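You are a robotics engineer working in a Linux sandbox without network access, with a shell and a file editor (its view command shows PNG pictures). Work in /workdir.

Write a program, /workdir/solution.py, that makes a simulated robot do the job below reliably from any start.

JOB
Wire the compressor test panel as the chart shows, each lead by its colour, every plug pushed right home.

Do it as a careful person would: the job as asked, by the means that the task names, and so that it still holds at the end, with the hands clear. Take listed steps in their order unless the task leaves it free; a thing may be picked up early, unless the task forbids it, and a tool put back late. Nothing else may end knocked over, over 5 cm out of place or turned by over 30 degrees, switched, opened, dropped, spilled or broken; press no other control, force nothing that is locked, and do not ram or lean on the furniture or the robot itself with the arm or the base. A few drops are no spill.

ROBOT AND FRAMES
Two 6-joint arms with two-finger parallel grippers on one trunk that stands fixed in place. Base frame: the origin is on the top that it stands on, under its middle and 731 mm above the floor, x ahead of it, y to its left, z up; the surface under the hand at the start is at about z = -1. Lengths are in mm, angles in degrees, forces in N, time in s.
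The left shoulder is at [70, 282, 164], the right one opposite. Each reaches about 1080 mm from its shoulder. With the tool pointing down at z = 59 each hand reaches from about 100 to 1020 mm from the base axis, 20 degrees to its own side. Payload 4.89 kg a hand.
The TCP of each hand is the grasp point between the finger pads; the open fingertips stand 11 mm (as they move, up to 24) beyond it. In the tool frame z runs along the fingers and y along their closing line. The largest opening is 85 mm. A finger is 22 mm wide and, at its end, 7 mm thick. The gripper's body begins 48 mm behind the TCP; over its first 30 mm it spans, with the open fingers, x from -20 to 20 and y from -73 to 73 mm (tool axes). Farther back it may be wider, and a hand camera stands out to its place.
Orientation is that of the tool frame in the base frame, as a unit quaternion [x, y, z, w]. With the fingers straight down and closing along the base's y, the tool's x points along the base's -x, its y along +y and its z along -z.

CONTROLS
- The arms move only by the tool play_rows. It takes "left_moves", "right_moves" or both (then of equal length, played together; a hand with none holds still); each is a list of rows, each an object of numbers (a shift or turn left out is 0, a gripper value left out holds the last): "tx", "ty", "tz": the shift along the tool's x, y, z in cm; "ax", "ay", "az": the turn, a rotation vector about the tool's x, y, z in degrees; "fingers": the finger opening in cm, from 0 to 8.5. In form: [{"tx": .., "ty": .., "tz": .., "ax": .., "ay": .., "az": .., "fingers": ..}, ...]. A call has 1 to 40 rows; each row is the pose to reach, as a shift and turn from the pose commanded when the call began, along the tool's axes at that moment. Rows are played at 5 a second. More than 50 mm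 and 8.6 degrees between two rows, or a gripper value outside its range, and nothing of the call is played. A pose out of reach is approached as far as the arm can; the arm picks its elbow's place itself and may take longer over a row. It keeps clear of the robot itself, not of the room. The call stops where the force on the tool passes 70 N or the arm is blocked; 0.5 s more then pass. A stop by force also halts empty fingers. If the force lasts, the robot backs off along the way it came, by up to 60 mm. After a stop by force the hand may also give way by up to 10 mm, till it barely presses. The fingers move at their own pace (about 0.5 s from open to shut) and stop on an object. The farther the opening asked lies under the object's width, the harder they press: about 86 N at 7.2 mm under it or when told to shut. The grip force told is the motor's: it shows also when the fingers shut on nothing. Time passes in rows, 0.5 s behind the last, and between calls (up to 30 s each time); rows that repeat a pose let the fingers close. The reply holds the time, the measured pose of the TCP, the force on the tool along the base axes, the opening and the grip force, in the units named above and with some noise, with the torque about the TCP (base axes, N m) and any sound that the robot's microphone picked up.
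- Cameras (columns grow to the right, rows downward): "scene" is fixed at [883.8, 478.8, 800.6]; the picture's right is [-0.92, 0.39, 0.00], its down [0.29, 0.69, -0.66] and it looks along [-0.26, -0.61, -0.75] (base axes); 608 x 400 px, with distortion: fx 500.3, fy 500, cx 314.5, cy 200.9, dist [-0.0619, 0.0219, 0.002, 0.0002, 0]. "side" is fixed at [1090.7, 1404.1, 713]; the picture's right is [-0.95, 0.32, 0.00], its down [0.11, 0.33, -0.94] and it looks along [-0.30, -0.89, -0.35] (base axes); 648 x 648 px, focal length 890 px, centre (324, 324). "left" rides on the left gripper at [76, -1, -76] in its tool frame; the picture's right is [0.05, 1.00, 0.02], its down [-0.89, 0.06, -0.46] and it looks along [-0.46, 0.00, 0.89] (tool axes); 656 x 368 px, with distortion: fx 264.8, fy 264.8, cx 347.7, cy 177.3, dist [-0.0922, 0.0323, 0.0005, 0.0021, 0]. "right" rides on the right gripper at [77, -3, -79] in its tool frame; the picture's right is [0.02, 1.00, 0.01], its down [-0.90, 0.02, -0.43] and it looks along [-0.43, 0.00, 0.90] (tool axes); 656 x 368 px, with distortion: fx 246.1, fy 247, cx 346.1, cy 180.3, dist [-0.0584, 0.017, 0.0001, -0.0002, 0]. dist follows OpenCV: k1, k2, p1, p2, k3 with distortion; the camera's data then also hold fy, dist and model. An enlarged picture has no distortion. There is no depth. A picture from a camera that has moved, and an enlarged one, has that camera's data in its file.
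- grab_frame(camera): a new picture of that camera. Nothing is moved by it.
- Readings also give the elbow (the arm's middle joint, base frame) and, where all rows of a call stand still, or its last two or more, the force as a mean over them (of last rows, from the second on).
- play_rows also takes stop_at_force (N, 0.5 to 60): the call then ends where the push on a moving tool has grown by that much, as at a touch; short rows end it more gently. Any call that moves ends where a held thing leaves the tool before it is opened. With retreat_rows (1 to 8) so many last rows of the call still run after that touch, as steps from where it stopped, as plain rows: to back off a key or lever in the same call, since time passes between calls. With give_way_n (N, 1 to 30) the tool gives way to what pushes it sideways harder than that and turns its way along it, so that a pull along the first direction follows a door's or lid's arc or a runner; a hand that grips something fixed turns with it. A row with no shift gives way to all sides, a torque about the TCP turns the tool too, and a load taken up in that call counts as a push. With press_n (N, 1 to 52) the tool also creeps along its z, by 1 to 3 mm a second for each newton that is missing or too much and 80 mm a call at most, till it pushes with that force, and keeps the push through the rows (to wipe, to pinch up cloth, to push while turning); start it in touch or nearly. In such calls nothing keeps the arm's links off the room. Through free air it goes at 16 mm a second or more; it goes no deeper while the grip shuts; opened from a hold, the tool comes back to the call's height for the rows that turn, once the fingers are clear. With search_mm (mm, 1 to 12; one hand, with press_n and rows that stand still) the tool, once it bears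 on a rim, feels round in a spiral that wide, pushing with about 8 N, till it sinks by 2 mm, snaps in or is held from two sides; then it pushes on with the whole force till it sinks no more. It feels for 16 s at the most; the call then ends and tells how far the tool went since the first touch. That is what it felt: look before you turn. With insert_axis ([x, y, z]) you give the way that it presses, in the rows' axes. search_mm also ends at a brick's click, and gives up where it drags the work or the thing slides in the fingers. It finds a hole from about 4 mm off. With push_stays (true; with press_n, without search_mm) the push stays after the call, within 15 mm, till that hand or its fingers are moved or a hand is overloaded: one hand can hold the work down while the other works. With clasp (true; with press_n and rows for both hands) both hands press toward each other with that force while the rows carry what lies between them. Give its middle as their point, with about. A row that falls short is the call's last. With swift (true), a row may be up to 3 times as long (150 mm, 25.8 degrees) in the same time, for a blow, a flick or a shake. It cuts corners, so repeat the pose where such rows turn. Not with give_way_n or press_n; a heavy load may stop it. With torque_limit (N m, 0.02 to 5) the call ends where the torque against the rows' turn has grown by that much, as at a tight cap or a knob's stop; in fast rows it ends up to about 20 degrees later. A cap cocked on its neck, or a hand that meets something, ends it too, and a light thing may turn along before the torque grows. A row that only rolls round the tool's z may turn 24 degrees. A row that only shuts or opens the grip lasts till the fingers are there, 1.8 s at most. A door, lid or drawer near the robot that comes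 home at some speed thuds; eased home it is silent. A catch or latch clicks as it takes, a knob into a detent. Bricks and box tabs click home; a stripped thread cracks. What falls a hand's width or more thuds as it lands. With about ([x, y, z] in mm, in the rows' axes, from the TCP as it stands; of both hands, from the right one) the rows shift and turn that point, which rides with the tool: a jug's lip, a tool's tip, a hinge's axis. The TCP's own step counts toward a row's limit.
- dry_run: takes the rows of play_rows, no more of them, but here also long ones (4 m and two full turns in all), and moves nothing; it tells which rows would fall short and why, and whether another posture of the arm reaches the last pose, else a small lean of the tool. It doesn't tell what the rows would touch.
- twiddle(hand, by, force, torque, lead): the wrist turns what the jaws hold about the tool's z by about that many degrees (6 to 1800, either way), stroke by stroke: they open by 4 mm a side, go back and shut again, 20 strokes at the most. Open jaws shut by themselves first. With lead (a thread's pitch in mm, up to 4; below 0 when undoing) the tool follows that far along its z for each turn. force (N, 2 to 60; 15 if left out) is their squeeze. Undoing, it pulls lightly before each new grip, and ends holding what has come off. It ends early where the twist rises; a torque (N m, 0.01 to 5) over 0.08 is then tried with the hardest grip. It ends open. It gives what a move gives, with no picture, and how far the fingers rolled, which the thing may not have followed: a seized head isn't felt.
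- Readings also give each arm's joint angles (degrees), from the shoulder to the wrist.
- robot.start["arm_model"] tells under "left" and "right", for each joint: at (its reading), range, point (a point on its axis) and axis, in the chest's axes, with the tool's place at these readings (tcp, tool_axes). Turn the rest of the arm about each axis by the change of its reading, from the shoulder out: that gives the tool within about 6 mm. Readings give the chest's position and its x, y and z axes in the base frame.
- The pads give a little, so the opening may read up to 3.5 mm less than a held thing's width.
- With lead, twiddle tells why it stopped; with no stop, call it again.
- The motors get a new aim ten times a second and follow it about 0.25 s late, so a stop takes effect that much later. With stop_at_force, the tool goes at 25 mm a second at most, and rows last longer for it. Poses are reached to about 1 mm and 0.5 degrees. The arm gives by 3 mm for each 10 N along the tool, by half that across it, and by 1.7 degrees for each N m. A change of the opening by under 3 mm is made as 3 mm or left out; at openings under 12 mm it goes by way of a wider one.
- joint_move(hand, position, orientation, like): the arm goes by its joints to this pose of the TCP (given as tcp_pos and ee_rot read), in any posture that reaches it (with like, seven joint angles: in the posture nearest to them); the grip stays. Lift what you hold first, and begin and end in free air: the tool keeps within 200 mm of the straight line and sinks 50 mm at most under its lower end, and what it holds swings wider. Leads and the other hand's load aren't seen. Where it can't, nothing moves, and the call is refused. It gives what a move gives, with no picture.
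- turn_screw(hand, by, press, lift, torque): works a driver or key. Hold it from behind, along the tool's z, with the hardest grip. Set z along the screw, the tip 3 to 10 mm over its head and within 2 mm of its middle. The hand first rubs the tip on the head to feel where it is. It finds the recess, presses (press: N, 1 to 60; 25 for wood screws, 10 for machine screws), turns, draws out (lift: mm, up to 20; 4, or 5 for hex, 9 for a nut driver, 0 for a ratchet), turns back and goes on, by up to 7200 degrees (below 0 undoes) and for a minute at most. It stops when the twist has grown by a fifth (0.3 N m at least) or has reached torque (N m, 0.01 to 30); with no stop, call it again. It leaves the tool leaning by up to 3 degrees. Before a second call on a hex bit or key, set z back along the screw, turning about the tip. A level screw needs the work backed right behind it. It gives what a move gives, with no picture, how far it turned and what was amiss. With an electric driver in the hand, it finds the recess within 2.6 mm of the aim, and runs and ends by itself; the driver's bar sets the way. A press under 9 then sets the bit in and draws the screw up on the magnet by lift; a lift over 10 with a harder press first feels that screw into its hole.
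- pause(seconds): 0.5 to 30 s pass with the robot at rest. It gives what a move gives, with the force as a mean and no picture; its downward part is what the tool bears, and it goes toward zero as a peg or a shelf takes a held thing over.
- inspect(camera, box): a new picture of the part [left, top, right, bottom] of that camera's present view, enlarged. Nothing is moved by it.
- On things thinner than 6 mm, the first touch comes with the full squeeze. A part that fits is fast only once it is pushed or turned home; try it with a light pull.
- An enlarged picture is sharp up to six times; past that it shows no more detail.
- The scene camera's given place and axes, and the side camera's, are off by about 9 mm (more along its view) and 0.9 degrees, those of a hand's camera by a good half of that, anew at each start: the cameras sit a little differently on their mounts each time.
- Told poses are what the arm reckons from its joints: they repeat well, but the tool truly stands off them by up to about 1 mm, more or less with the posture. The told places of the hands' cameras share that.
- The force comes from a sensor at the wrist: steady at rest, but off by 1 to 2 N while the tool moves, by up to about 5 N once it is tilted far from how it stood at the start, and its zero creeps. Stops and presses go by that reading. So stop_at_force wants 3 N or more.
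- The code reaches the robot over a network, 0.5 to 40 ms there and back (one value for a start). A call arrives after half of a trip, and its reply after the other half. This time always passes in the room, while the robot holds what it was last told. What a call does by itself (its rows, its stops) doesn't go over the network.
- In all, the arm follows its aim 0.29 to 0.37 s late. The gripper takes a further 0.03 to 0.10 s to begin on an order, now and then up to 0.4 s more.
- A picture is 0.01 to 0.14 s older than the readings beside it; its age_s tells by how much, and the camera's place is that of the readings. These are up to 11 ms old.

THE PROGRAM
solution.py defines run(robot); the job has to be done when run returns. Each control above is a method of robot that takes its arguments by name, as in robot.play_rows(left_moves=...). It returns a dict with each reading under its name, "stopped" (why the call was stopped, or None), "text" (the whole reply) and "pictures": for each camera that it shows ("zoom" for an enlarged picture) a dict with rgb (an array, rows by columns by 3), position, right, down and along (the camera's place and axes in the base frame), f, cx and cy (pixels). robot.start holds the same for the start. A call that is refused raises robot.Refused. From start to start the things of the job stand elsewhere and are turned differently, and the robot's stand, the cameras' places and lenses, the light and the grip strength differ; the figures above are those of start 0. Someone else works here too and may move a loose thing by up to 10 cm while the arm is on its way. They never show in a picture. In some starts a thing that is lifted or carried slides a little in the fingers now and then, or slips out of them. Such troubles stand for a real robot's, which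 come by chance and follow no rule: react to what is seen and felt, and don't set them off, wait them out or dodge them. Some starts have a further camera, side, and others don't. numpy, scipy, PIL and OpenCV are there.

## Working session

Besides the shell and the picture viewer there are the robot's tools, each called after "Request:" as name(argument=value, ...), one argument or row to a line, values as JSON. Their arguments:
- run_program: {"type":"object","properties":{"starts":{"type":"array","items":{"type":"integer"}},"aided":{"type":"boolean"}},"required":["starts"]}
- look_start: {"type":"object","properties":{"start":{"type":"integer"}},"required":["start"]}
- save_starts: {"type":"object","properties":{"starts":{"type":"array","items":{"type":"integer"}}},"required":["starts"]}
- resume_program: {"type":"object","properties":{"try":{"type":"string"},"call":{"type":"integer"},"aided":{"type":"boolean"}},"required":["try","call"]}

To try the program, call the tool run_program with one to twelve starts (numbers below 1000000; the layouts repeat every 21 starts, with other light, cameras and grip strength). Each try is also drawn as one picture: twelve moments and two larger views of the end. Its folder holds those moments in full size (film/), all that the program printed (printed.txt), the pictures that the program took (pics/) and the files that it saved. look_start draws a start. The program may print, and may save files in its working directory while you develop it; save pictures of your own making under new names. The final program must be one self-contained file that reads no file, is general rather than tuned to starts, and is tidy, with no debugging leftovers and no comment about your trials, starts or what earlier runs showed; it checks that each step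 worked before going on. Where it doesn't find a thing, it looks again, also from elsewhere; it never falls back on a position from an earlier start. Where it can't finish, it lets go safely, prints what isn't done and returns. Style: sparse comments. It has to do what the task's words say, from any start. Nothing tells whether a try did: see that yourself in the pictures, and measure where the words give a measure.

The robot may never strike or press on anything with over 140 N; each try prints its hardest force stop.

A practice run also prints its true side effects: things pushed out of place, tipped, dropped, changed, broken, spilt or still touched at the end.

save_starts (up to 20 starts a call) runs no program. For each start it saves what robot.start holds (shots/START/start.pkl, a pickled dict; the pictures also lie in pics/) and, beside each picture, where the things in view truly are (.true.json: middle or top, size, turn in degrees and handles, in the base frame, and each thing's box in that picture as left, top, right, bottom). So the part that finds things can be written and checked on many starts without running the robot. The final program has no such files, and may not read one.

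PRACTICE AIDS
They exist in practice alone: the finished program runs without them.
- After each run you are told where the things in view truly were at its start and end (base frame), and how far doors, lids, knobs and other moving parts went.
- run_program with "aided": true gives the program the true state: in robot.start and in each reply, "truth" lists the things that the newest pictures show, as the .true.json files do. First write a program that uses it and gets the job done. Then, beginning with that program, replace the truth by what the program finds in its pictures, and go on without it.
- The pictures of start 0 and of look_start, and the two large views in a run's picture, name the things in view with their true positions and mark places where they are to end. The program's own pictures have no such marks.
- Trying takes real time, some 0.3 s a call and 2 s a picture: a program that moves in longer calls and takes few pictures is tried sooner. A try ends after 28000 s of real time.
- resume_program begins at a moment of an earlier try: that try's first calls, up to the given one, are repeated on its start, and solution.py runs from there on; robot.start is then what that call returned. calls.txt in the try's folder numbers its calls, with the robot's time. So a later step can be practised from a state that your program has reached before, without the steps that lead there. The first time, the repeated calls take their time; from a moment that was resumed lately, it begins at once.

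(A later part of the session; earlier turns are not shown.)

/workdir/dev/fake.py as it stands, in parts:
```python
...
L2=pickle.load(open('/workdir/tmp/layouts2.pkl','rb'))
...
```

```bash
cd /workdir && cat src/50_plugs.py && sed -n 1,45p src/20_marks.py && cat src/05_debug.txt
```

```text
# ---------------------------------------------------------------- the plugs

BODY, PIN, GIRTH, CORD = 22.5, 7.8, 10.0, 2.9
OPPONENT = np.array([[0.33, 0.34, 0.33], [1.1, -1.1, 0], [0.35, 0.35, -0.7]], np.float32)
HUES = {"red": (0.93, 0.37, 0.3), "yellow": (0.0, 1.0, 0.17), "blue": (-0.45, -0.9, 0.22)}


class Outline:
    """Mirrored strokes, as points along the plug's axis, across it and away from the eye."""

    def __init__(self, *strokes):
        strokes = [np.multiply(stroke, (1, side, 1)) for stroke in strokes for side in (-1, 1)]
        self.ends = np.concatenate([np.repeat(stroke, 2, 0)[1:-1] for stroke in strokes])
        self.parts = np.repeat(range(len(strokes)), [len(stroke) - 1 for stroke in strokes])

    def seen(self, project, eye, centres, ways, scale):
        """Middles and doubled directions of the pieces in a picture, for each plug."""
        sight = eye - centres
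        across = unit(np.cross(ways, sight))
        behind = np.cross(ways, across) * np.sign(np.sum(ways * sight, -1, keepdims=True))
        ends = project(centres[:, None] + self.ends * scale @ np.stack([ways, across, behind], 1))
        x, y = unit(ends[:, 1::2] - ends[:, ::2]).transpose(2, 0, 1)
        return (ends[:, 1::2] + ends[:, ::2]) / 2, np.stack([x * x - y * y, 2 * x * y], -1)


def arc(along, radius, angles):
    return [(along, radius * np.cos(a), radius * np.sin(a)) for a in np.radians(angles)]


def flank(start, end, pieces):
    return np.linspace((*start, 0), (*end, 0), pieces + 1)


PLUG_ENDS = (arc(18.95, 1.25, (90, 35)) + [(17.1, 2.1, 0)], flank((17.1, 2.1), (12.5, 2.1), 2),
             arc(11.25, 5.1, (62, 45, 22)), arc(-10.9, 4.8, (-20, -36, -48)), flank((-12, 3.2), (-17.8, 2.25), 3))
LYING = Outline(*PLUG_ENDS, flank((10.8, 5.1), (-10.4, 5.1), 8), flank((-18.5, CORD / 2), (-26, CORD / 2), 3))
HELD = Outline(*PLUG_ENDS, flank((11.25, 5.1), (7.5, 5.1), 2), arc(11.25, 5.1, (-20, -40, -58, -75, -90)),
               arc(11.25, 2.1, (-30, -90)))
CABLE = Outline(flank((4, CORD / 2), (-4, CORD / 2), 4))


class Plug:
    """Middle of the plug's body, the way its pin points and how well it was seen."""

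    def __init__(self, colour, centre, way, score=0.0):
        self.colour, self.centre, self.way, self.score = colour, centre, way, score

    def at(self, along):
        return self.centre + np.multiply.outer(along, self.way)


def sharp_edges(rgb, sigma):
    """Direction of sharp edges as a doubled angle, about 1 long; soft shadows count for little."""
    fine = blur(cv2.transform(np.log(rgb + 30), OPPONENT), sigma)
    band = fine - 0.9 * blur(fine, 2.5 * sigma)
    gx, gy = (cv2.Sobel(band, -1, dx, 1 - dx, scale=sigma / 8) for dx in (1, 0))
    xx, yy, xy = (cv2.transform(a * b, np.ones((1, 3))) for a, b in ((gx, gx), (gy, gy), (gx, gy)))
    energy = xx + yy
    level = 0.6 * energy + 0.8 * blur(energy, 2.2 * sigma) + 5 * np.median(energy[::4, ::4]) + 2e-5
    return np.dstack([(yy - xx) / level, -2 * xy / level])


class View:
    """A picture made ready for matching plugs near a point."""

    def __init__(self, picture, point, scale):
        self.picture, self.scale, self.eye = picture, scale, picture.pose()[0]
        self.density = picture.focal[0] / norm(self.eye - point)
        self.sharp = sharp_edges(picture.rgb, max(0.8, 0.25 * self.density))
        self.soft = 1.5 * blur(self.sharp, 0.8 * self.density)
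        self.busy = np.clip(4 * norm(self.soft) - 0.8, 0, 1)

    def pieces(self, centres, ways, soft=False, outline=LYING):
        pixels, directions = outline.seen(self.picture.project, self.eye, centres, ways, self.scale)
        found = cv2.remap(self.soft if soft else self.sharp, pixels.astype(np.float32), None, cv2.INTER_LINEAR)
        return np.einsum("nki,nki->nk", found, directions)

    def likeness(self, plug, outline=LYING):
        """High only where all parts of the outline show."""
        pieces = self.pieces(plug.centre[None], plug.way[None], False, outline)[0]
        found = np.bincount(outline.parts, pieces) / np.bincount(outline.parts)
        return np.sqrt(np.clip(found, 0, 0.8))[outline.parts].mean() ** 2 / 0.8

    def shows(self, point):
        return self.picture.sample(point[None, None])[1].all()

    def search(self, middle, half, step=1.2, least=0.25):
        """Likely plugs that lie level within half of the middle."""
        size, rim = 2 * int((half + 36) / step) + 1, int(36 / step)
        rgb, seen = self.picture.sample(grid(middle, OUT * step / 2, ACROSS * step / 2, 2 * size, 2 * size),
                                        blur(self.picture.rgb, 0.2 * step * self.density))
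        if seen.mean() < 0.1:
            return []
        edges = cv2.resize(blur(sharp_edges(rgb, 0.8) * seen[..., None], 0.8), (size, size),
                           interpolation=cv2.INTER_AREA)

        def flatten(points):
            rays = points - self.eye
            return ((self.eye - middle) + rays * (middle[2] - self.eye[2]) / rays[..., 2:])[..., :2] / step + rim

        ways = turn(np.outer(np.arange(0, 360, 7.5), UP)) @ OUT
        scores = []
        for pixels, directions in zip(*LYING.seen(flatten, self.eye, middle + 0 * ways, ways, self.scale)):
            template = np.zeros((2 * rim + 1, 2 * rim + 1, 2), np.float32)
            np.add.at(template, tuple(np.clip(np.rint(pixels), 0, 2 * rim).astype(int).T[::-1]), directions)
            scores.append(cv2.matchTemplate(edges, template, cv2.TM_CCORR) / len(pixels))
        best = np.max(scores, 0)
        peaks = np.argwhere((best > least) & (best == cv2.dilate(best, np.ones((9, 9)))))
        return [Plug(None, middle + (np.array([u, v, 0]) - (size // 2 - rim) * (1 - UP)) * step,
                     ways[np.argmax([s[v, u] for s in scores])], best[v, u]) for v, u in peaks]

    def tint(self, plug):
        """Strip by strip across the body: its hues, its brightness, and how it differs from the ground."""
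        across = unit(np.cross(plug.way, self.eye - plug.centre)) * self.scale
        body, ground = (np.log(self.picture.sample(points)[0] + 30) @ OPPONENT.T for points in
                        (grid(plug.centre, across, plug.way * self.scale, 9, 19),
                         grid(plug.centre, 3 * across, 3 * plug.way, 17, 21)))
        body, ground = np.median(body, 0), np.median(ground, (0, 1))
        return np.c_[body[:, 1:] @ np.array(list(HUES.values())).T[:2], body[:, 0] - 0.5 * ground[0] - 2.8,
                     norm((body - ground) * [0.12, 1, 1])]


def name_colour(tint):
    """The colour of a plug with this tint, and the share of its width that has it."""
    hues, brightness, contrast = tint[:, :3], tint[:, 3], tint[:, 4]
    strength = np.sort(hues, 0)[-2]
    colour = list(HUES)[strength.argmax()]
    bright = np.clip(0.5 + 6 * brightness, 0, 1)
    if strength.max() > HUES[colour][2]:
        return colour, np.clip(hues[:, strength.argmax()] / HUES[colour][2] * 2 - 1, bright, 1).mean()
    if np.median(brightness) > 0:
        return "white", bright.mean()
    return "black", np.clip(contrast / 0.07 - 0.3, 0, 1).mean()


def judge(plug, views):
    """The plug with its colour and score, from the views that show it."""
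    likeness = np.array([view.likeness(plug) for view in views])
    colour, filled = name_colour(np.average([view.tint(plug) for view in views], 0, likeness ** 4 + 1e-9))
    score = (0.75 * likeness.max() + 0.25 * likeness.mean()) * min(0.3 + 0.8 * filled, 1)
    return Plug(colour, plug.centre, plug.way, score)


def agreement(views, centres, ways, soft=False, outline=LYING):
    return sum(np.maximum(view.pieces(centres, ways, soft, outline).mean(1), 0) ** 2 for view in views)


def climb(score, start, spread, rounds, count=160):
    """The values near start with the highest score, by sampling ever closer to the best."""
    random, best = np.random.default_rng(0), np.array(start, float)
    shape = np.diag(spread)
    for _ in range(rounds):
        trials = np.r_[[best], best + random.normal(size=(count, len(shape))) @ shape]
        scores = score(trials)
        order = np.argsort(-scores)
        shape = np.r_[0.35 * shape[-24:], (trials[order[:12]] - trials[order[:4]].mean(0)) / 3.5]
        best = trials[order[0]]
    return best, scores.max()


def lying_at(panel, x, y):
    """Middle of a plug that lies on the board, or on the table beside it."""
    drop = BOARD_THICKNESS if abs(y) > BOARD_HALF * panel.scale else 0
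    return panel.at([x, y, (PANEL_FOOT + GIRTH / 2) * panel.scale - drop])


def fit_plug(guess, source, views, panel):
    """The plug that source shows at guess, placed by all views; it most likely lies flat."""
    views = [view for view in views if view is source or view.shows(guess.centre)]
    ray = (source.eye - guess.centre) / (source.eye - guess.centre)[2]
    across = np.cross(UP, guess.way)
    rest = (lying_at(panel, *panel.local(guess.centre)[:2]) - guess.centre)[2]

    def plugs(v, facing):
        return (guess.centre + v[:, :3] @ [guess.way, across, ray],
                facing * unit(guess.way + v[:, 3:] @ [across, ray]))

    def score(v, soft=False, facing=1):
        doubt = ((v[:, 2] - rest) / 5) ** 2 + (v[:, 4] / 0.2) ** 2
        return agreement(views, *plugs(v, facing), soft) - 0.1 * doubt / (1 + doubt) - 0.0005 * doubt

    trials = np.array([(0, 0, rest + rise, 0, tilt) for rise in np.arange(-12, 44, 1.5)
                       for tilt in np.arange(-0.6, 0.61, 0.15)])
    rough, _ = climb(lambda v: score(v, True), trials[score(trials, True).argmax()], (1.2, 0.8, 1.5, 0.06, 0.1), 3)
    fits = [(*climb(lambda v: score(v, False, facing), rough, (0.6, 0.3, 0.7, 0.025, 0.06), 4), facing)
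            for facing in (1, -1)]
    values, _, facing = max(fits, key=lambda fit: fit[1])
    centres, ways = plugs(values[None], facing)
    return judge(Plug(None, centres[0], ways[0]), views)


def overlap(a, b):
    along = np.linspace(-13, 13, 7)
    return norm(a.at(along)[:, None] - b.at(1.5 * along)).min() < 8


def find_plugs(views, panel, known):
    """Loose plugs in front of the panel, best seen first, leaving out the known ones."""
    guesses = [(guess, view) for view in views for x in (50, 190) for y in range(-280, 421, 140)
               for guess in view.search(lying_at(panel, x, y), 80)]
    for guess, view in guesses:
        guess.score *= 0.6 + name_colour(view.tint(guess))[1]
    plugs = []
    for guess, view in sorted(guesses, key=lambda pair: -pair[0].score):
        ray = unit(guess.centre - view.eye)
        hidden = panel_distance(guess.centre - np.outer(np.arange(0, 150, 8), ray), panel).min() == 0
        if not hidden and len(plugs) < 30 and all(norm(np.cross(plug.centre - view.eye, ray)) > 4 + 14 * plug.score
                                                  for plug in plugs + known):
            plugs.append(fit_plug(guess, view, views, panel))
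    kept = []
    for plug in sorted(plugs, key=lambda plug: -plug.score):
        if plug.score > 0.36 and not any(overlap(plug, other) for other in kept + known):
            kept.append(plug)
    return kept


def close_plug(views, panel, plug):
    """The plug as close views show it, or None."""
    found = []
    for view, middle in zip(views, (lying_at(panel, *panel.local(plug.centre)[:2]), plug.centre)):
        guesses = sorted(view.search(middle, 25, 1.0), key=lambda guess: -guess.score)
        found += [fit_plug(guess, view, views, panel) for guess in [plug] + guesses[:3]]
    log('  close', [(p.colour, round(float(p.score), 2), int(norm(p.centre - plug.centre))) for p in found if p.score > 0.4])  #D
    return max((p for p in found if p.colour == plug.colour and p.score > 0.45), default=None,
               key=lambda p: p.score - norm((p.centre - plug.centre)[:2]) / 50)


def trace_cable(views, plug, scale):
    """Short pieces of the cable behind a plug, each described like a plug."""
    pieces, end, way = [], plug.at(-18 * scale), plug.way
    bends = np.array(list(itertools.product(np.arange(-0.6, 0.61, 0.05), np.arange(-0.3, 0.31, 0.1))))
    for _ in range(6):
        ways = unit(way + bends @ [np.cross(UP, way), UP])
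        way = ways[np.argmax(agreement(views, end - 4.5 * ways, ways, False, CABLE) - bends ** 2 @ [0.6, 2])]
        pieces.append(Plug(plug.colour, end - 4.5 * way, unit(way * [1, 1, 0])))
        end = end - 9 * way
    return pieces


def occupied(views, points):
    """Near 1 where every view that shows a point has an edge there."""
    samples = [view.picture.sample(points, view.busy) for view in views]
    least = np.min([np.where(seen, busy, np.inf) for busy, seen in samples], 0)
    return np.where(np.isfinite(least), least, 0)


def seated_plug(views, panel, socket):
    """What the views show of a plug in this socket, and the gap between its body and the face."""
    def plugs(v):
        ways = unit(np.c_[-np.ones(len(v)), v[:, 3:]])
        noses = v[:, :3] + ACROSS * SOCKET_Y[socket] * panel.scale
        return panel.at(noses - ways * BODY * panel.scale / 2), ways @ panel.axes.T

    def score(v):
        return agreement(views, *plugs(v)) - 0.01 * np.sum((v / (6, 0.7, 0.4, 0.06, 0.06)) ** 2, 1)

    trials = np.array([(gap, y, 0, 0, 0) for gap in np.arange(-1, 10, 0.4) for y in (-0.7, 0, 0.7)])
    views = [view for view in views if view.shows(plugs(trials)[0][0])] or views
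    values, _ = climb(score, trials[score(trials).argmax()], (0.7, 0.4, 0.3, 0.03, 0.03), 4)
    centres, ways = plugs(values[None])
    return judge(Plug(None, centres[0], ways[0]), views), values[0]


def held_plug(view, pose, held):
    """The plug between the fingers, in the tool's frame, as the hand's own camera sees it."""
    axes = tool_axes(pose)
    sight = unit((view.eye - pose[:3]) @ axes - held.centre)
    normal = np.cross(held.way, ACROSS)

    def plugs(v):
        return (held.centre + v[:, :3] @ [np.cross(ACROSS, sight), ACROSS, sight],
                unit(held.way + v[:, 3:] @ [ACROSS, normal]))

    def score(v, soft=False):
        centres, ways = plugs(v)
        doubt = np.sum((v / (8, 1.5, 4, 0.06, 0.5)) ** 2, 1)
        return agreement([view], pose[:3] + centres @ axes.T, ways @ axes.T, soft, HELD) - 0.02 * doubt

    trials = np.array([(x, y, 0, 0, tilt) for x in np.arange(-12, 12.1, 0.75) for y in (-0.7, 0, 0.7)
                       for tilt in np.arange(-0.6, 0.61, 0.1)])
    values, _ = climb(score, trials[score(trials, True).argmax()], (0.6, 0.4, 1.5, 0.02, 0.06), 7)
    centres, ways = plugs(values[None])
    likeness = view.likeness(Plug(None, pose[:3] + axes @ centres[0], axes @ ways[0]), HELD)
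    unsure_depth = values[2] * 9 / (9 + values[2] ** 2 + values[0] ** 2)
    centre = centres[0] - unsure_depth * sight
    return Plug(held.colour, centre * [1, 0, 1], unit(ways[0] * [1, 0, 1]), likeness)


# ------------------------------------------------- the panel and the chart
# Panel frame: origin amid the sockets, x out of their face, y along the row.
# Chart frame: origin amid its top edge, x toward the reader.

TERMINALS = ("C", "R", "S", "T1", "T2A", "T2B", "HERM", "COM", "FAN", "M")
BLOCKS = ("COMPRESSOR", "CONTACTOR", "CAPACITOR", "FAN")
SOCKET_Y = np.array([-150, -122, -94, -50, -22, 6, 50, 78, 106, 150.0])
BLOCK_Y = np.array([-122, -22, 78, 150.0])
PANEL_TOP, PANEL_FOOT = 25.8, -34.0
BOARD_HALF, BOARD_THICKNESS = 203.0, 11.0
CHART_DOWN = rot("y", -30) @ -UP
CHART_HALF, CHART_LENGTH, CHART_PITCH = 210.0, 306.0, 1.182
ACROSS, OUT = np.array([0.0, 1.0, 0.0]), np.array([1.0, 0.0, 0.0])
LETTER_WIDTHS = {"I": 28, "F": 61, "L": 61, "T": 61, "E": 67, "P": 67, "S": 67,
                 "G": 78, "O": 78, "M": 83, "W": 94, "1": 56, "2": 56}


def lettering(text):
    cells = []
    for letter in text:
        sheet = np.zeros((160, 160), np.uint8)
        cv2.putText(sheet, letter, (20, 120), cv2.FONT_HERSHEY_SIMPLEX, 2.7, 255, 12,
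                    cv2.LINE_AA)
        x, y, w, h = cv2.boundingRect(sheet)
        gap = 1 if letter in "ATW" else 5
        size = (LETTER_WIDTHS.get(letter, 72) - 2 * gap, 70)
        glyph = cv2.resize(sheet[y:y + h, x:x + w], size, interpolation=cv2.INTER_AREA)
        cells.append(np.pad(glyph, ((0, 0), (gap, gap))))
    return np.hstack(cells).astype(np.float32) / 255


def socket_ring():
    r = np.hypot(*np.mgrid[-45:46, -45:46]) / 10
    return np.exp(-((r - 3.1) / 0.3) ** 2).astype(np.float32)


def detail(image, sigma):
    """Fine structure of a grey image, with its contrast evened out."""
    image = blur(image, sigma)
    band = image - blur(image, 2.5 * sigma)
    return band / np.sqrt(blur(band * band, 5 * sigma) + 4.0)


import pickle, time
_T0 = time.time(); _RIG = [None]; _N = [0]
np.set_printoptions(suppress=True, precision=2, linewidth=200)
def log(*a):
    with open('log.txt', 'a') as f:
        print(_RIG[0] and _RIG[0].state['time'], round(time.time() - _T0), *[round(float(x), 2) if isinstance(x, (float, np.floating)) else x for x in a], file=f)
def _pk(p):
    if isinstance(p, Picture):
        return dict({k: v for k, v in vars(p).items() if k in ('camera', 'fix', 'told_eye', 'told_axes', 'focal', 'centre', 'dist', 'size', 'truth', 'tool')}, PIC=1, rgb=cv2.imencode('.png', p.rgb.astype(np.uint8), [cv2.IMWRITE_PNG_COMPRESSION, 1])[1], usable=cv2.imencode('.png', p.usable)[1])
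    if isinstance(p, (list, tuple)): return [_pk(x) for x in p]
    if isinstance(p, Plug): return dict(vars(p))
    return p
def dump(name, **k):
    _N[0] += 1; r = _RIG[0]
    k = {a: _pk(b) for a, b in k.items()}
    k.setdefault('panel', r.panel.vector()); k.setdefault('chart', r.chart.vector()); k['aim'] = dict(r.aim); k['time'] = r.state['time']; k['measured'] = {h: r.measured(h) for h in HANDS}
    pickle.dump(k, open('d%03d_%s.pkl' % (_N[0], name), 'wb'))
```

View /workdir/start0/pics/000_scene.png

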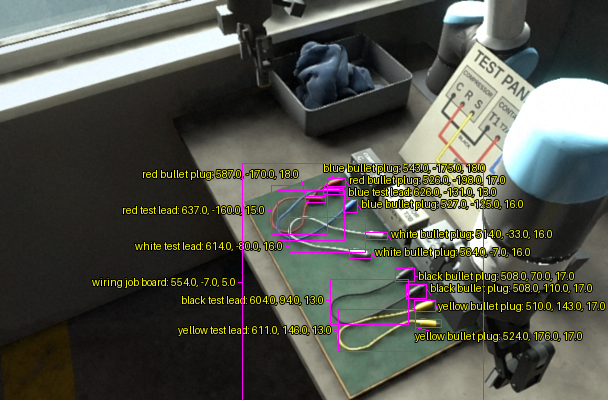

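```bash
cd /workdir && ls dev runs && cat dev/lib.py dev/fake.py dev/t_table.py dev/main_hoist.py dev/edit.py dev/ortho.py lg.sh
```

```text
dev:
base0.py
chart0.py
e1.py
edit.py
fake.py
lib.py
main_aided.py
main_hoist.py
main_outline.py
main_survey.py
main_touch.py
main_touch2.py
mont.py
ortho.py
reach.py
show.py
survey.py
t_board.py
t_col.py
t_col2.py
t_det.py
t_dims.py
t_h.py
t_held.py
t_inks.py
t_motion.py
t_plan.py
t_plugs.py
t_reach.py
t_table.py
t_touch.py
words0.py

runs:
002_start0
003_start0
004_start0
005_start0
007_start12
008_start12
009_start12
010_start12
010_start13
010_start14
010_start15
010_start18
010_start8
011_start0
012_start0
012_start13
012_start3
013_start0
013_start13
013_start3
014_start0
014_start12
014_start15
015_start0
015_start3
015_start7
016_start1
016_start17
016_start4
017_start10
017_start11
017_start16
017_start18
017_start19
017_start2
017_start5
017_start6
017_start9
018_start12
018_start15
018_start4
019_start12
019_start17
020_start12
import glob,pickle,json,sys,time,os
sys.path.insert(0,'/workdir/dev')
from mont import mont
for _f in sorted(glob.glob('/workdir/src/[1-9]*.py')): exec(compile(open(_f).read(),_f,'exec'))
np.set_printoptions(suppress=True,linewidth=200,precision=2)
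_RIG=[None]; VERBOSE=[False]
def log(*a):
    if VERBOSE[0]: print(*a)
def dump(*a,**k): pass
def unpk(d):
    if isinstance(d,list): return [unpk(x) for x in d]
    if not (isinstance(d,dict) and 'PIC' in d): return d
    p=Picture.__new__(Picture); p.__dict__.update(d); p.rgb=cv2.imdecode(d['rgb'],1).astype(np.float32); p.usable=cv2.imdecode(d['usable'],0); return p
def load(f):
    return {k:unpk(v) for k,v in pickle.load(open(f,'rb')).items()}
def load_png(f,cam='side'):
    d=json.load(open(f[:-4]+'.json')); d['rgb']=cv2.imread(f)[...,::-1]; return Picture(d,cam,np.zeros(6))
def bgr(p): return np.clip(getattr(p,'rgb',p),0,255).astype(np.uint8)[...,::-1].copy()
from lib import *
L=pickle.load(open('/workdir/tmp/layouts.pkl','rb'))
class Fake:
    class Refused(Exception): pass
    def __init__(s,i):
        s.start=pickle.load(open(f'/workdir/shots/{i}/start.pkl','rb')); s.st=dict(s.start); s.t=0
    def play_rows(s,**k):
        st=dict(s.st)
        for h in HANDS:
            if h+'_moves' in k:
                r=k[h+'_moves'][-1]; R=Rotation.from_quat(st[h+'_ee_rot']).as_matrix(); n=len(k[h+'_moves'])
                st[h+'_tcp_pos']=st[h+'_tcp_pos']+R@[r['tx'],r['ty'],r['tz']]*10
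                st[h+'_ee_rot']=Rotation.from_matrix(R@turn([r['ax'],r['ay'],r['az']])).as_quat()
        s.t+=n*.2+.7; s.st=st; return st
L2=pickle.load(open('/workdir/tmp/layouts2.pkl','rb'))
def rig_for(i):
    r=Rig(Fake(i)); r.panel,r.chart=Frame.of(L2[i][0]),Frame.of(L2[i][1]); return r
from fake import *
for k in [int(a) for a in sys.argv[1].split(',')]:
    r=rig_for(k); P=r.panel; held=in_hand(P.scale,0); ys=np.arange(-400,481,20)
    for h in HANDS:
        s=''
        ok=[r.room(h,[grasp_pose(Plug(None,lying_at(P,x,y),P.axes@rot('z',yaw)@-OUT),held) for y in ys]) for x,yaw in ((95,0),(60,0),(150,0))]
        for y,a,b,c in zip(ys,*ok): s+=('|' if y in(-240,0,240) else '')+('#' if min(a,b)>6 else '+' if a>6 else 'o' if c>6 else 'i' if b>6 else '.')
        c=[plan_push(r,h,sk,0,())[0] for sk in range(10)]
        print('%2d'%k,h[0],s,*['%4.0f'%x for x in c],flush=True)


def smooth(rig, hand, way, stride):
    rows = np.r_[[rig.aim[hand]] * 5, stepped(rig.aim[hand], rig.unwound(hand, way), stride)]
    rows = padded(rows, len(rows) + 5)
    w = np.array([0.7, 1, 1, 1, 1, 0.7]); w /= w.sum()
    rig.play({hand: np.stack([np.convolve(c, w, 'valid') for c in rows.T], 1)})


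def run(robot):
    rig = Rig(robot)
    job = Job(rig, get_bearings(rig))
    def snap(tag, keep=False):
        P = rig.panel
        box = P.at([(x, ys + y, -45) for x in (0, 250) for y in (-110, 110)])
        pics = [rig.shoot('scene' if ys < 0 else 'side', box)]
        if keep: dump('hang', views=pics)
        t = pics[0].truth; t = t['things'] if isinstance(t, dict) else t
        low = max((q for q in t if q['name'].startswith(colour + ' bullet')), key=lambda q: norm(q['centre'] - rig.aim[hand][:3]), default=None)
        mid = [(P.local(np.array(q['centre'])) - ys * ACROSS).astype(int)[:2] for q in t if q['name'].startswith(colour + ' test')]
        if low: log(tag, (P.local(np.array(low['centre'])) - ys * ACROSS).astype(int), *([int((low.get('yaw', 0) - P.yaw) % 180 - 90), 'mid', *mid] if keep else []))
    for colour, hand, ys, yh in (('red', 'right', -330, -280), ('yellow', 'left', 330, 280)):
        job.survey()
        ends = [p for p in job.loose if p.colour == colour]
        plug, grasp = min(((p, job.choose_grasp(p, None, [], job.clutter(p), [hand])) for p in ends), key=lambda o: o[1].cost)
        mate = rig.panel.local([p for p in ends if p is not plug][0].centre)
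        views = job.look_closer(plug, grasp)
        seen = close_plug(views, rig.panel, plug)
        grasp = job.choose_grasp(seen, None, [], job.clutter(plug, views), [hand])
        held = job.grip(seen, grasp)
        P = rig.panel
        def over(x, y, h):
            return grasp_pose(Plug(None, lying_at(P, x, y) + UP * h, -P.axes @ OUT), held)
        way = [over(max(mate[0] - 20, 40), mate[1], 290), over(max(mate[0] - 20, 40), mate[1], 370), over(30, ys, 370)]
        job.approach(hand, [raised(rig.aim[hand], 40)], way + [over(80, yh, 0)], carrying=hand, rest=0)
        rig.move(hand, way[0], stride=35)
        smooth(rig, hand, way[1:2], 12)
        smooth(rig, hand, way[2:], 35); snap('over'); robot.pause(seconds=1.05); snap('later')
        for path, stride in (([(30, 330), (110, 270), (110, 160)], 20), ([(30, 330), (150, 250), (130, 160)], 20), ([(30, 310), (130, 280), (130, 160)], 20), ([(30, 330), (70, 290), (70, 160)], 20), ([(0, 345), (170, 210), (150, 130)], 30)):
            smooth(rig, hand, [over(x, ys, h) for x, h in path] + [over(80, yh, 20)], stride); snap('low', True)
            rig.move(hand, over(60, ys, 290), stride=40)
            smooth(rig, hand, [over(60, ys, 350), over(30, ys, 370)], 12); snap('up')
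        if colour == 'red':
            smooth(rig, hand, [over(x, ys, h) for x, h in path] + [over(80, yh, 20)], 20)
            rig.move(hand, over(80, yh, -4), stride=4, stop_at_force=5)
            let_go(rig)
    smooth(rig, hand, [over(x, ys, h) for x, h in path] + [over(80, yh, 20)], 20)
    rig.move(hand, over(80, yh, -4), stride=4, stop_at_force=5)
    let_go(rig)
def sub(f,a,b):
    f='/workdir/src/'+f; s=open(f).read(); assert s.count(a)==1,(f,a,s.count(a)); open(f,'w').write(s.replace(a,b))
def between(f,a,b,new):
    f='/workdir/src/'+f; s=open(f).read(); i=s.index(a); j=s.index(b,i) if b else len(s); open(f,'w').write(s[:i]+new+s[j:])
from lib import *
def ortho(d,step=0.8,z=None):
    P=Frame.of(d['panel']); z=-29*P.scale if z is None else z
    W,H=int(780/step),int(290/step)
    g=grid(P.at([105,100,z]),P.axes@ACROSS*step,P.axes@OUT*step,W,H)
    out=np.zeros((H,W,3),np.float32); best=np.full((H,W),1e9)
    for v in d['views']:
        im,seen=v.sample(g); c=np.where(seen,norm(g-v.pose()[0]),1e9)
        m=c<best; out[m]=im[m]; best[m]=c[m]
    return out
if __name__=='__main__':
    fs=sorted(glob.glob(f'/workdir/runs/{sys.argv[1]}/d*survey.pkl'))
    if len(sys.argv)>3: fs=[fs[int(i)] for i in sys.argv[3].split(',')]
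    step=float(sys.argv[2]) if len(sys.argv)>2 else 1.0
    ds=[load(f) for f in fs]
    mont([bgr(ortho(d,step)) for d in ds],max(1,int(2.5*step)),'/workdir/tmp/m.png',1,[os.path.basename(f)[:4]+' t=%.0f'%d['time'] for f,d in zip(fs,ds)])
#!/bin/bash
grep -v ':: stops so far: [0-9]*, the hardest at [0-9]* N$' $1/log.txt | sed -e 's/stops so far: [0-9]*, the hardest at [0-9]* N//' -e 's/ hand): the force on the tool changed by as much.*/) touch/' -e 's/(the readings are.*//' -e 's/np.float64//g' -e 's/array//g' -e 's/  */ /g' | cut -d' ' -f1,3- | cut -c1-${2:-170}
```

```bash
cd /workdir && ls runs/014_start0 | head -70; ./lg.sh runs/014_start0 170 | head -70
```

```text
calls.txt
d001_setup.pkl
d002_survey.pkl
d003_hover.pkl
d004_survey.pkl
d005_hover.pkl
d006_survey.pkl
d007_hover.pkl
d008_survey.pkl
d009_hover.pkl
d010_survey.pkl
d011_hover.pkl
d012_held.pkl
d013_survey.pkl
d014_hover.pkl
d015_held.pkl
d016_survey.pkl
d017_hover.pkl
d018_held.pkl
d019_survey.pkl
d020_hover.pkl
d021_held.pkl
d022_survey.pkl
d023_hover.pkl
d024_held.pkl
d025_survey.pkl
d026_hover.pkl
d027_held.pkl
d028_survey.pkl
d029_hover.pkl
d030_held.pkl
d031_survey.pkl
d032_hover.pkl
d033_held.pkl
d034_survey.pkl
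d035_hover.pkl
d036_held.pkl
d037_survey.pkl
d038_hover.pkl
d039_held.pkl
d040_survey.pkl
d041_hover.pkl
d042_held.pkl
d043_survey.pkl
film
film.png
log.txt
pics
printed.txt
solution.py
0.0 rough [492.17 -3.41 48. 3. 1.17] [174.15 -35.39 264.73 -0.14 1.01]
15.6 cal True [480.45 -9.99 51.48 3.02 1.18] [190.74 -28.02 264.07 0.46 1. ] ['black', 'red', 'yellow', 'black', 'red', 'blue', 'yellow', 'blue', 'white', 'white']
24.0 panel 32 [480.33 -10.05 51.48 3.02 1.18]
24.0 loose whi0.94(33,-25,-33,-36) yel0.91(54,183,-33,-35) whi0.90(84,-1,-33,-40) yel0.89(38,151,-33,-5) blu0.88(41,-116,-34,19) blu0.87(54,-167,-31,-21) red0.85(37,-189,
24.0 FETCH yellow [ 54.15 183.05 -33.92] False 415.4
24.0 grasp 105.13 lay left 8 [529.46 172.58 37.8 -32.57 4.59 7.19] 19.84
33.0 close [('yellow', 0.92, 0), ('yellow', 0.93, 0), ('yellow', 0.54, 6), ('yellow', 0.93, 0), ('yellow', 0.92, 0)]
33.0 grasp 148.11 lay left 0 [527.09 174.26 36.53 -32.51 0.41 0.65] 18.44
37.9 landed [-0.79 0.44 0.27 -0.12 0.03 0.06] [ 0.1 -0.4 1.4] 18.9
39.2 shut 12.0 11.84 [ 0.1 -0.5 1.5]
44.0 :: stopped in row 5 (left) touch
44.0 laid [ 86.27 415.4 -26.18] -0.39 12.0
50.3 panel 33 [480.43 -10.04 51.47 3.01 1.18]
50.3 loose yel0.89(78,415,-45,-40) whi0.87(33,-24,-34,-36) blu0.87(41,-116,-34,19) blu0.87(54,-167,-32,-22) whi0.86(84,-1,-34,-40) red0.83(37,-189,-34,0) yel0.80(42,168,-
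50.3 FETCH yellow [ 42.13 168.03 -33.2 ] False 370.4
50.3 grasp 104.29 lay left 8 [517.25 164.06 38.56 48.64 -6.04 5.31] 23.72
60.2 close [('yellow', 0.98, 1), ('yellow', 0.97, 1), ('yellow', 0.98, 1), ('yellow', 0.98, 0)]
60.2 grasp 103.84 lay left 8 [516.85 163.78 37.54 48.61 -6.04 5.33] 23.72
64.7 landed [ 0.75 -0.08 0.56 0.05 -0.07 -0.16] [ 0.6 -0.9 0.5] 24.0
66.0 shut 12.0 11.84 [ 0.5 -0.4 1.4]
71.0 :: stopped in row 5 (left) touch
71.0 laid [ 90.89 355.4 -24.26] -0.3 11.7
77.1 panel 34 [480.42 -10.09 51.5 3.01 1.18]
77.1 loose whi0.92(33,-24,-34,-35) yel0.90(82,355,-45,-7) blu0.88(41,-116,-34,19) yel0.87(87,409,-45,-20) whi0.86(84,-1,-33,-40) blu0.86(54,-167,-31,-21) red0.85(37,-189,
77.1 FETCH black [ 35.27 118.51 -33.95] False 325.4
77.1 grasp 88.09 lay left 0 [512.37 110.38 36.45 5.29 -0.22 2.32] 19.84
86.3 close [('black', 0.86, 0), ('black', 0.83, 0), ('black', 0.87, 0), ('black', 0.87, 0)]
86.3 grasp 90.74 lay left 0 [511.4 110.12 36.64 6.53 -0.04 0.38] 19.84
90.8 landed [-0.2 -0.32 0.06 0.24 0.14 -0.03] [ 0.8 -0.3 1.2] 20.1
92.1 shut 12.0 11.84 [ 0.4 -0.4 1.9]
96.9 :: stopped in row 5 (left) touch
96.9 laid [ 86.95 310.4 -26.27] -0.44 12.0
102.9 panel 33 [480.45 -10.09 51.52 3.02 1.18]
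102.9 loose yel0.91(87,409,-45,-21) whi0.91(33,-25,-34,-35) blu0.90(41,-116,-34,19) yel0.89(82,355,-45,-7) blu0.88(55,-167,-31,-22) whi0.87(83,-1,-34,-40) red0.85(37,-189
102.9 FETCH black [ 32.49 84.23 -33.98] False 280.4
102.9 grasp 105.03 lay left 8 [513.6 78.8 37.67 30.92 -4.93 8.23] 23.72
112.5 close [('black', 0.82, 0), ('black', 0.62, 3), ('black', 0.82, 0), ('black', 0.81, 0)]
112.5 grasp 105.03 lay left 8 [513.39 78.78 37.43 31.73 -4.98 8.06] 23.72
117.2 landed [ 0.01 0.12 -0.63 -0.29 0.32 0.05] [ 0.7 -0.6 0.8] 24.0
118.5 shut 12.0 11.84 [ 0.3 -1.2 1.8]
123.1 :: stopped in row 5 (left) touch
123.1 laid [ 90.42 265.4 -25.25] -0.67 12.0
129.1 panel 33 [480.54 -9.99 51.5 3.02 1.18]
129.1 loose whi0.91(33,-25,-34,-35) yel0.90(87,409,-46,-21) blu0.88(41,-116,-34,18) yel0.87(82,355,-45,-7) blu0.86(55,-168,-32,-22) red0.85(37,-189,-34,0) whi0.85(83,-1,-
129.1 FETCH white [ 83.95 -1.62 -34.28] M None
129.1 grasp 102.61 wire left 0 [565.95 -8.8 36.22 -47.21 0.04 0.03] 23.72
139.6 close [('white', 0.87, 0), ('white', 0.87, 0), ('white', 0.86, 0), ('white', 0.86, 0)]
139.6 grasp 92.37 wire left 0 [566.06 -9.44 36.59 -37.59 1.14 1.48] 19.84
144.2 landed [ 0.24 -0.26 -0.39 0.25 -0.12 0.11] [ 0.3 -1. 0.8] 20.1
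145.5 shut 12.0 11.84 [ 0.4 -1. 0.4]
145.5 way 1 28 [73.52 41.87 20.02]
151.8 preload [-1.1 -0.3 8.7] [ 0.4 -0.8 0.1] 12.0 [ 78 10 -10 60]
153.3 pressed [-8.5 -6.6 49.2] [ 1.59 0.7 -1.75 -0.23 0.14 -0.72]
153.3 local 3 [ 0.03 -0.41 -0. 0.06 -0. ]
153.3 held 0.73 [-0.36 -0. -1.14] 2.85 roll -10
153.3 can 4.18 [ 2.19 -0. 17.38] 98.67 37.9
156.5 push 2.5 [5.12 0.17 0.72] [ 9.7 -0.31 -0.3 ] [-9.26 -6.62 51.5 ]
157.8 push -2.58 [1.51 0.06 0.82] [13.86 -1.13 -0.7 ] [-9.15 -6.33 51.4 ]
159.1 :: heard: snap
159.1 push -9.58 [-0.67 0.47 1.02] [30.25 -1.7 -4.2 ] [-9.34 -6.12 51.6 ]
165.2 panel 34 [480.41 -9.86 51.5 3.03 1.18]
165.2 loose whi0.90(30,-12,-33,44) yel0.88(87,409,-45,-21) yel0.86(81,354,-44,-7) blu0.86(41,-116,-34,18) red0.84(36,-189,-34,0) blu0.84(55,-167,-32,-22) red0.71(99,-165,
165.2 FETCH white [ 30.55 -12.24 -33.68] FAN None
165.2 grasp 117.82 wire left 8 [516.16 -18.11 38.18 27.18 -3.32 6.47] 27.84
176.0 close [('white', 0.94, 0), ('white', 0.94, 0), ('white', 0.94, 0), ('white', 0.94, 0)]
176.0 grasp 118.98 wire left 8 [516.02 -18.59 38.88 27.3 -3.44 6.67] 27.84
180.5 landed [-0.62 -0.21 0.22 -0.17 0.22 0.34] [ 0.3 -1.2 0.4] 27.9
182.0 shut 11.7 11.84 [ 0.4 -0.7 3.2]
182.0 way 2 27 [85.06 69.23 32.91]
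188.2 preload [-1.2 -0.3 8.8] [ 0.3 -0.6 0.5] 11.7 [ 50 20 -10 30]
```

```bash
cd /workdir && python dev/ortho.py 014_start0 1.0 0,4,6,8,10,12,13,14; cat runs/014_start0/printed.txt | head -20
```

```text
All plugs are home.
```

View /workdir/tmp/m.png

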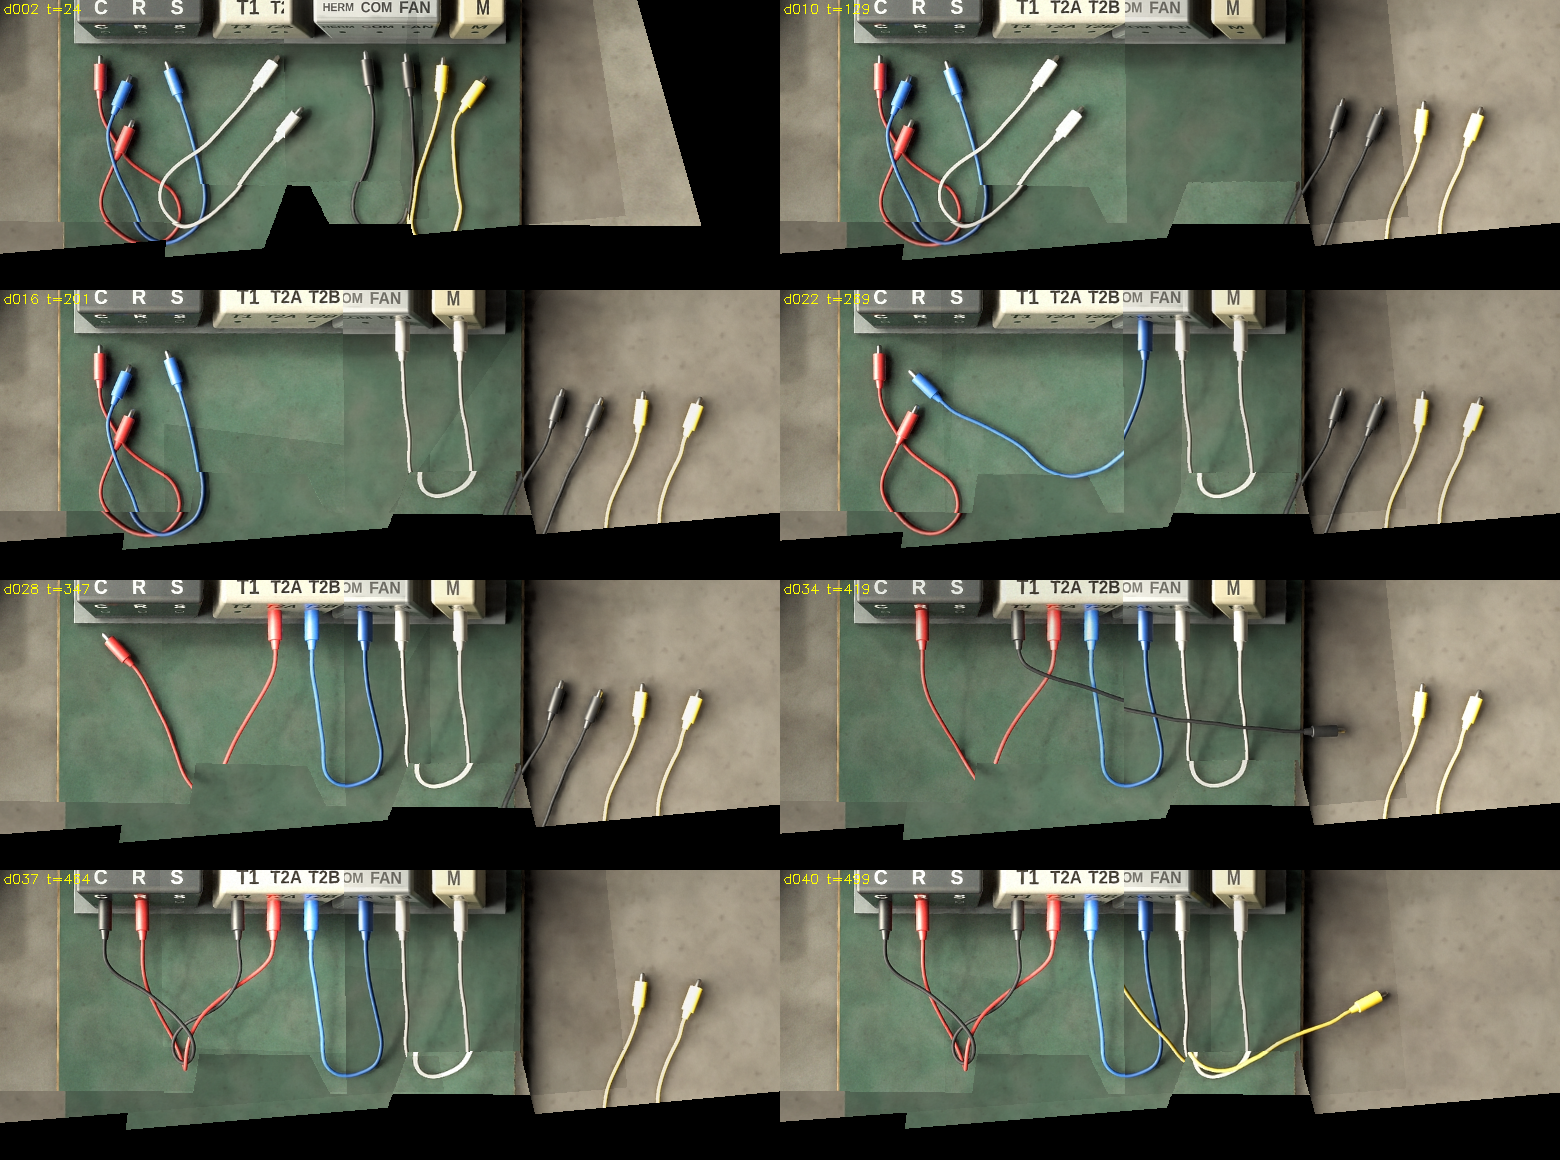

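```bash
cd /workdir/dev && (timeout 550 python t_table.py 0,1,2,3,4,5,6,7,8,9 > ../tmp/tab0.txt & timeout 550 python t_table.py 10,11,12,13,14,15,16,17,18,19 > ../tmp/tab1.txt; wait); cat ../tmp/tab0.txt ../tmp/tab1.txt; python -c "
from fake import *
for k in range(20): print(k, L2[k][0], L2[k][1])"
```

```text
 0 l .......i|############|############|#############  239  134   88   79   79   88   79   79   88   79
 0 r ########|############|############|###i.........   88   79   79   88   79   79   88   79   99  239
 1 l ........|i###########|############|#############  163  123   84   77   77   84   77   77   84   77
 1 r ########|############|############|#######i.....   84   77   77   84   77   77   84   77   91  227
 2 l ......i#|############|############|#############  248  139   91   83   83   89   83   83   89   83
 2 r ########|############|############|##ii.........   89   83   83   89   83   83   89   83  104  244
 3 l ......##|############|############|#############  120  124   84   78   78   84   78   78   84   78
 3 r ########|############|############|#####ii......   84   78   78   84   78   78   84   78   92  181
 4 l ........|i###########|############|#############  169  159  111   93   83   87   79   79   87   79
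 4 r ........|...i########|############|#####ii......  151  137  124  103   94   89   88   79   98  242
 5 l ....####|############|############|###+o........  103  102  103   94   88   85   78   78   85   78
 5 r ........|o+##########|############|#############  121  105   88   87   78   78   85   78   95  226
 6 l ..######|############|############|##o..........   99   95   96   90   89   84   76   76   83   76
 6 r ........|..o#########|############|#############  155  118  103   86   76   76   83   76   90  224
 7 l ........|..i#########|############|#############  218  139   91   83   83   89   83   83   89   83
 7 r ########|############|############|########ii...   89   83   83   89   83   83   89   83  104  244
 8 l ..######|############|############|#o...........  106  106  106   91   87   90   87   87   90   87
 8 r .....i##|############|############|#############  101   90   87   90   87   87   90   87  108  212
 9 l ........|ii##########|############|#############  138  155  102   92   85   84   78   78   84   78
 9 r ........|...i########|############|######ii.....  154  132  117   96   87   81   86   78   92  230
10 l ........|############|############|#############  133  114   93   84   84   89   84   84   89   84
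10 r ########|############|############|########ii...   89   84   84   89   84   84   89   84  105  246
11 l ........|..i#########|############|#############  225  153   95   87   87   90   87   87   90   87
11 r ........|############|############|#########i...   92   90   87   90   87   87   90   87  109  248
12 l ........|.....ii#####|############|#############  317  291  221  159  134  114  102   96   94   85
12 r ........|............|..ii########|######iiii...  inf  inf  inf  215  194  171  145  140  180  358
13 l ........|...i########|############|#############  405  221  178  134  126  120  108  105  104   93
13 r ........|............|..ii########|######iii....  inf  inf  inf  245  214  189  157  156  194  373
14 l ...ii###|############|############|####.........  222  132   87   79   79   87   79   79   87   81
14 r ########|############|###########i|i............   87   79   79   87   79   79   87   79  101  200
15 l ........|....ii######|############|#############  300  254  229  160  124  108  103   99   96   92
15 r ........|............|......i#####|###iiiii.....  inf  inf  inf  inf  inf  213  184  170  204  334
16 l ........|.i##########|############|#############  142  138   90   82   82   89   82   82   89   82
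16 r ...#####|############|############|########i....   89   82   82   89   82   82   89   82  103  243
17 l ........|..i#########|############|#############  234  146   97   91   91   92   91   91   92   91
17 r ########|############|############|########ii...   92   91   91   92   91   91   92   91  112  255
18 l ########|############|##########..|.............  105   95   95   93   83   88   79   79   88   87
18 r ........|.o##########|############|#############  117  106   88   88   79   79   88   79   99  226
19 l ........|.ii#########|############|#############  249  140   93   84   84   89   84   84   89   84
19 r ......##|############|############|#######ii....   89   84   84   89   84   84   89   84  105  246
0 [480.47 -10.    51.48   3.03   1.18] [190.84 -28.   264.05   0.47   1.  ]
1 [452.99 -50.59  52.29   8.88   1.27] [ 185.49 -115.84  263.27    9.22    1.  ]
2 [471.47   8.95  44.84   4.67   1.14] [194.12 -77.63 260.32  -1.56   1.  ]
3 [472.7  -22.69  48.48  11.97   1.26] [170.4  -80.25 259.46  23.38   1.  ]
4 [463.42 -50.16  44.19   4.62   1.19] [159.49 -93.9  257.53  -5.64   1.  ]
5 [349.15 -67.71  48.38  33.4    1.22] [ 136.13 -242.37  259.92   33.76    1.  ]
6 [337.62 -37.57  48.83  32.74   1.28] [ 138.23 -260.98  259.26   40.68    1.  ]
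7 [443.9  -60.33  42.3   13.17   1.14] [143.94 -47.74 257.55  15.65   1.  ]
8 [337.46 -34.28  50.06  40.15   1.11] [ 149.19 -256.59  266.24   34.26    1.  ]
9 [461.08 -64.73  54.94   4.38   1.25] [ 160.73 -128.59  265.66   -6.      0.99]
10 [455.7  -48.27  43.48  15.49   1.13] [ 180.33 -146.55  257.93    7.9     1.  ]
11 [ 428.79 -108.66   49.26    1.54    1.11] [ 161.34 -133.57  265.37    4.83    1.  ]
12 [ 444.32 -177.06   44.11   -6.13    1.14] [162.06 -82.42 258.62 -11.69   1.  ]
13 [ 421.79 -149.6    45.86   -6.65    1.12] [ 141.64 -118.4   261.51   -7.95    1.  ]
14 [475.16  36.69  49.88  -3.91   1.19] [166.5   52.81 264.04  -0.56   1.  ]
15 [ 439.06 -180.34   47.16   -8.53    1.27] [159.26 -90.14 258.36 -13.39   1.  ]
16 [459.47 -69.53  42.09   8.89   1.15] [ 187.26 -139.68  255.98    3.85    1.  ]
17 [448.03 -88.19  43.63   6.11   1.09] [176.41  -8.23 260.72   5.59   1.  ]
18 [273.32  -3.17  44.73  41.77   1.18] [ 117.4  -257.65  257.88   42.29    1.  ]
19 [ 466.33 -104.22   41.47   -1.87    1.13] [ 195.61 -130.1   256.43   -1.48    1.  ]
```

```bash
cd /workdir && cp -r src tmp/src_before_lanes && grep -h "hardest" runs/01[2-4]*/log.txt | grep -o "hardest at [0-9]* N" | sort | uniq -c | sort -k4 -n | tail -8; grep -h -B1 -A2 "70 N" runs/01[34]*/log.txt | cut -c1-230 | head -30
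```

```text
    186 hardest at 70 N
370.2 719   shut 12.0 11.78 [-0.4 -0.3 -0.1]
375.0 731   :: stopped in row 20 (right hand): the force on the tool passed its limit at 70 N (the readings are from after the stop); the commanded pose is now the measured one
375.0 731   preload [0.9 1.3 0.1] [ 0.9 -0.3 -0.3] 12.0 [-94  10 -10  60]
375.0 732   local 4 [-0.36 -0.23  0.   -0.24  0.  ]
--
222.8 446   preload [-1.6 -1.   9.1] [ 1.1 -0.5  0.7] 12.0 [  6  10 -10  60]
223.7 449   :: stopped in row 2 (right hand): the force on the tool passed its limit at 70 N (the readings are from after the stop); the commanded pose is now the measured one
223.7 449   pressed [0.4 0.9 0.6] [-1.38 -1.17 -1.37 -0.27 -0.58  0.45]
223.7 451   local 4 [-0.47 -0.52  0.   -0.12  0.  ]
--
174.6 335   shut 11.5 11.44 [0.7 0.4 0.9]
179.6 349   :: stopped in row 22 (right hand): the force on the tool passed its limit at 70 N (the readings are from after the stop); the commanded pose is now the measured one
179.6 349   preload [-7.  -5.9 16.6] [ 0.1  0.1 -0.1] 11.5 [ 50  10 -10  30]
181.0 354   pressed [-7.8 -6.9 47.2] [ 0.92 -0.91 -1.06  0.1  -0.43 -0.58]
--
308.4 625   shut 11.5 11.44 [ 1.  -0.4  0.6]
313.9 639   :: stopped in row 25 (right hand): the force on the tool passed its limit at 70 N (the readings are from after the stop); the commanded pose is now the measured one
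313.9 639   preload [0.7 0.8 1.5] [0.9 0.2 0.5] 11.5 [-94   0 -20  60]
313.9 640   local 4 [ 0.14 -0.31  0.   -0.25  0.  ]
```

```bash
cd /workdir && grep -l "70 N" runs/01[234]*/log.txt; for r in 013_start0 013_start13 013_start3 014_start0 014_start12 014_start15; do grep -B2 "passed its limit" runs/$r/log.txt | cut -c1-90 | sed "s/^/$r /"; done | head -40; sed -n 60,64p runs/014_start15/calls.txt | cut -c1-300
```

```text
runs/012_start0/log.txt
runs/012_start3/log.txt
runs/013_start0/log.txt
runs/014_start0/log.txt
runs/014_start12/log.txt
013_start0 368.9 717   landed [ 0.36 -0.01 -0.17  0.17  0.09 -0.1 ] [ 0.  -0.9  0.1] 20.1
013_start0 370.2 719   shut 12.0 11.78 [-0.4 -0.3 -0.1]
013_start0 375.0 731   :: stopped in row 20 (right hand): the force on the tool passed its limit at 7
014_start0 216.7 426   way 2 27 [72.9  32.37 23.69]
014_start0 222.8 446   preload [-1.6 -1.   9.1] [ 1.1 -0.5  0.7] 12.0 [  6  10 -10  60]
014_start0 223.7 449   :: stopped in row 2 (right hand): the force on the tool passed its limit at 70
014_start12 173.4 332   landed [ 0.19  0.51  0.62  0.32 -0.25 -0.08] [0.6 0.3 0.6] 19.9
014_start12 174.6 335   shut 11.5 11.44 [0.7 0.4 0.9]
014_start12 179.6 349   :: stopped in row 22 (right hand): the force on the tool passed its limit at 7
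014_start12 --
014_start12 307.1 623   landed [ 0.86 -0.42 -0.24 -0.06 -0.07 -0.24] [ 0.6 -0.3  0.5] 18.1
014_start12 308.4 625   shut 11.5 11.44 [ 1.  -0.4  0.6]
014_start12 313.9 639   :: stopped in row 25 (right hand): the force on the tool passed its limit at 7
60 77.2 s inspect
61 77.2 s inspect
62 77.3 s inspect
63 77.3 s inspect
64 77.3 s inspect
```

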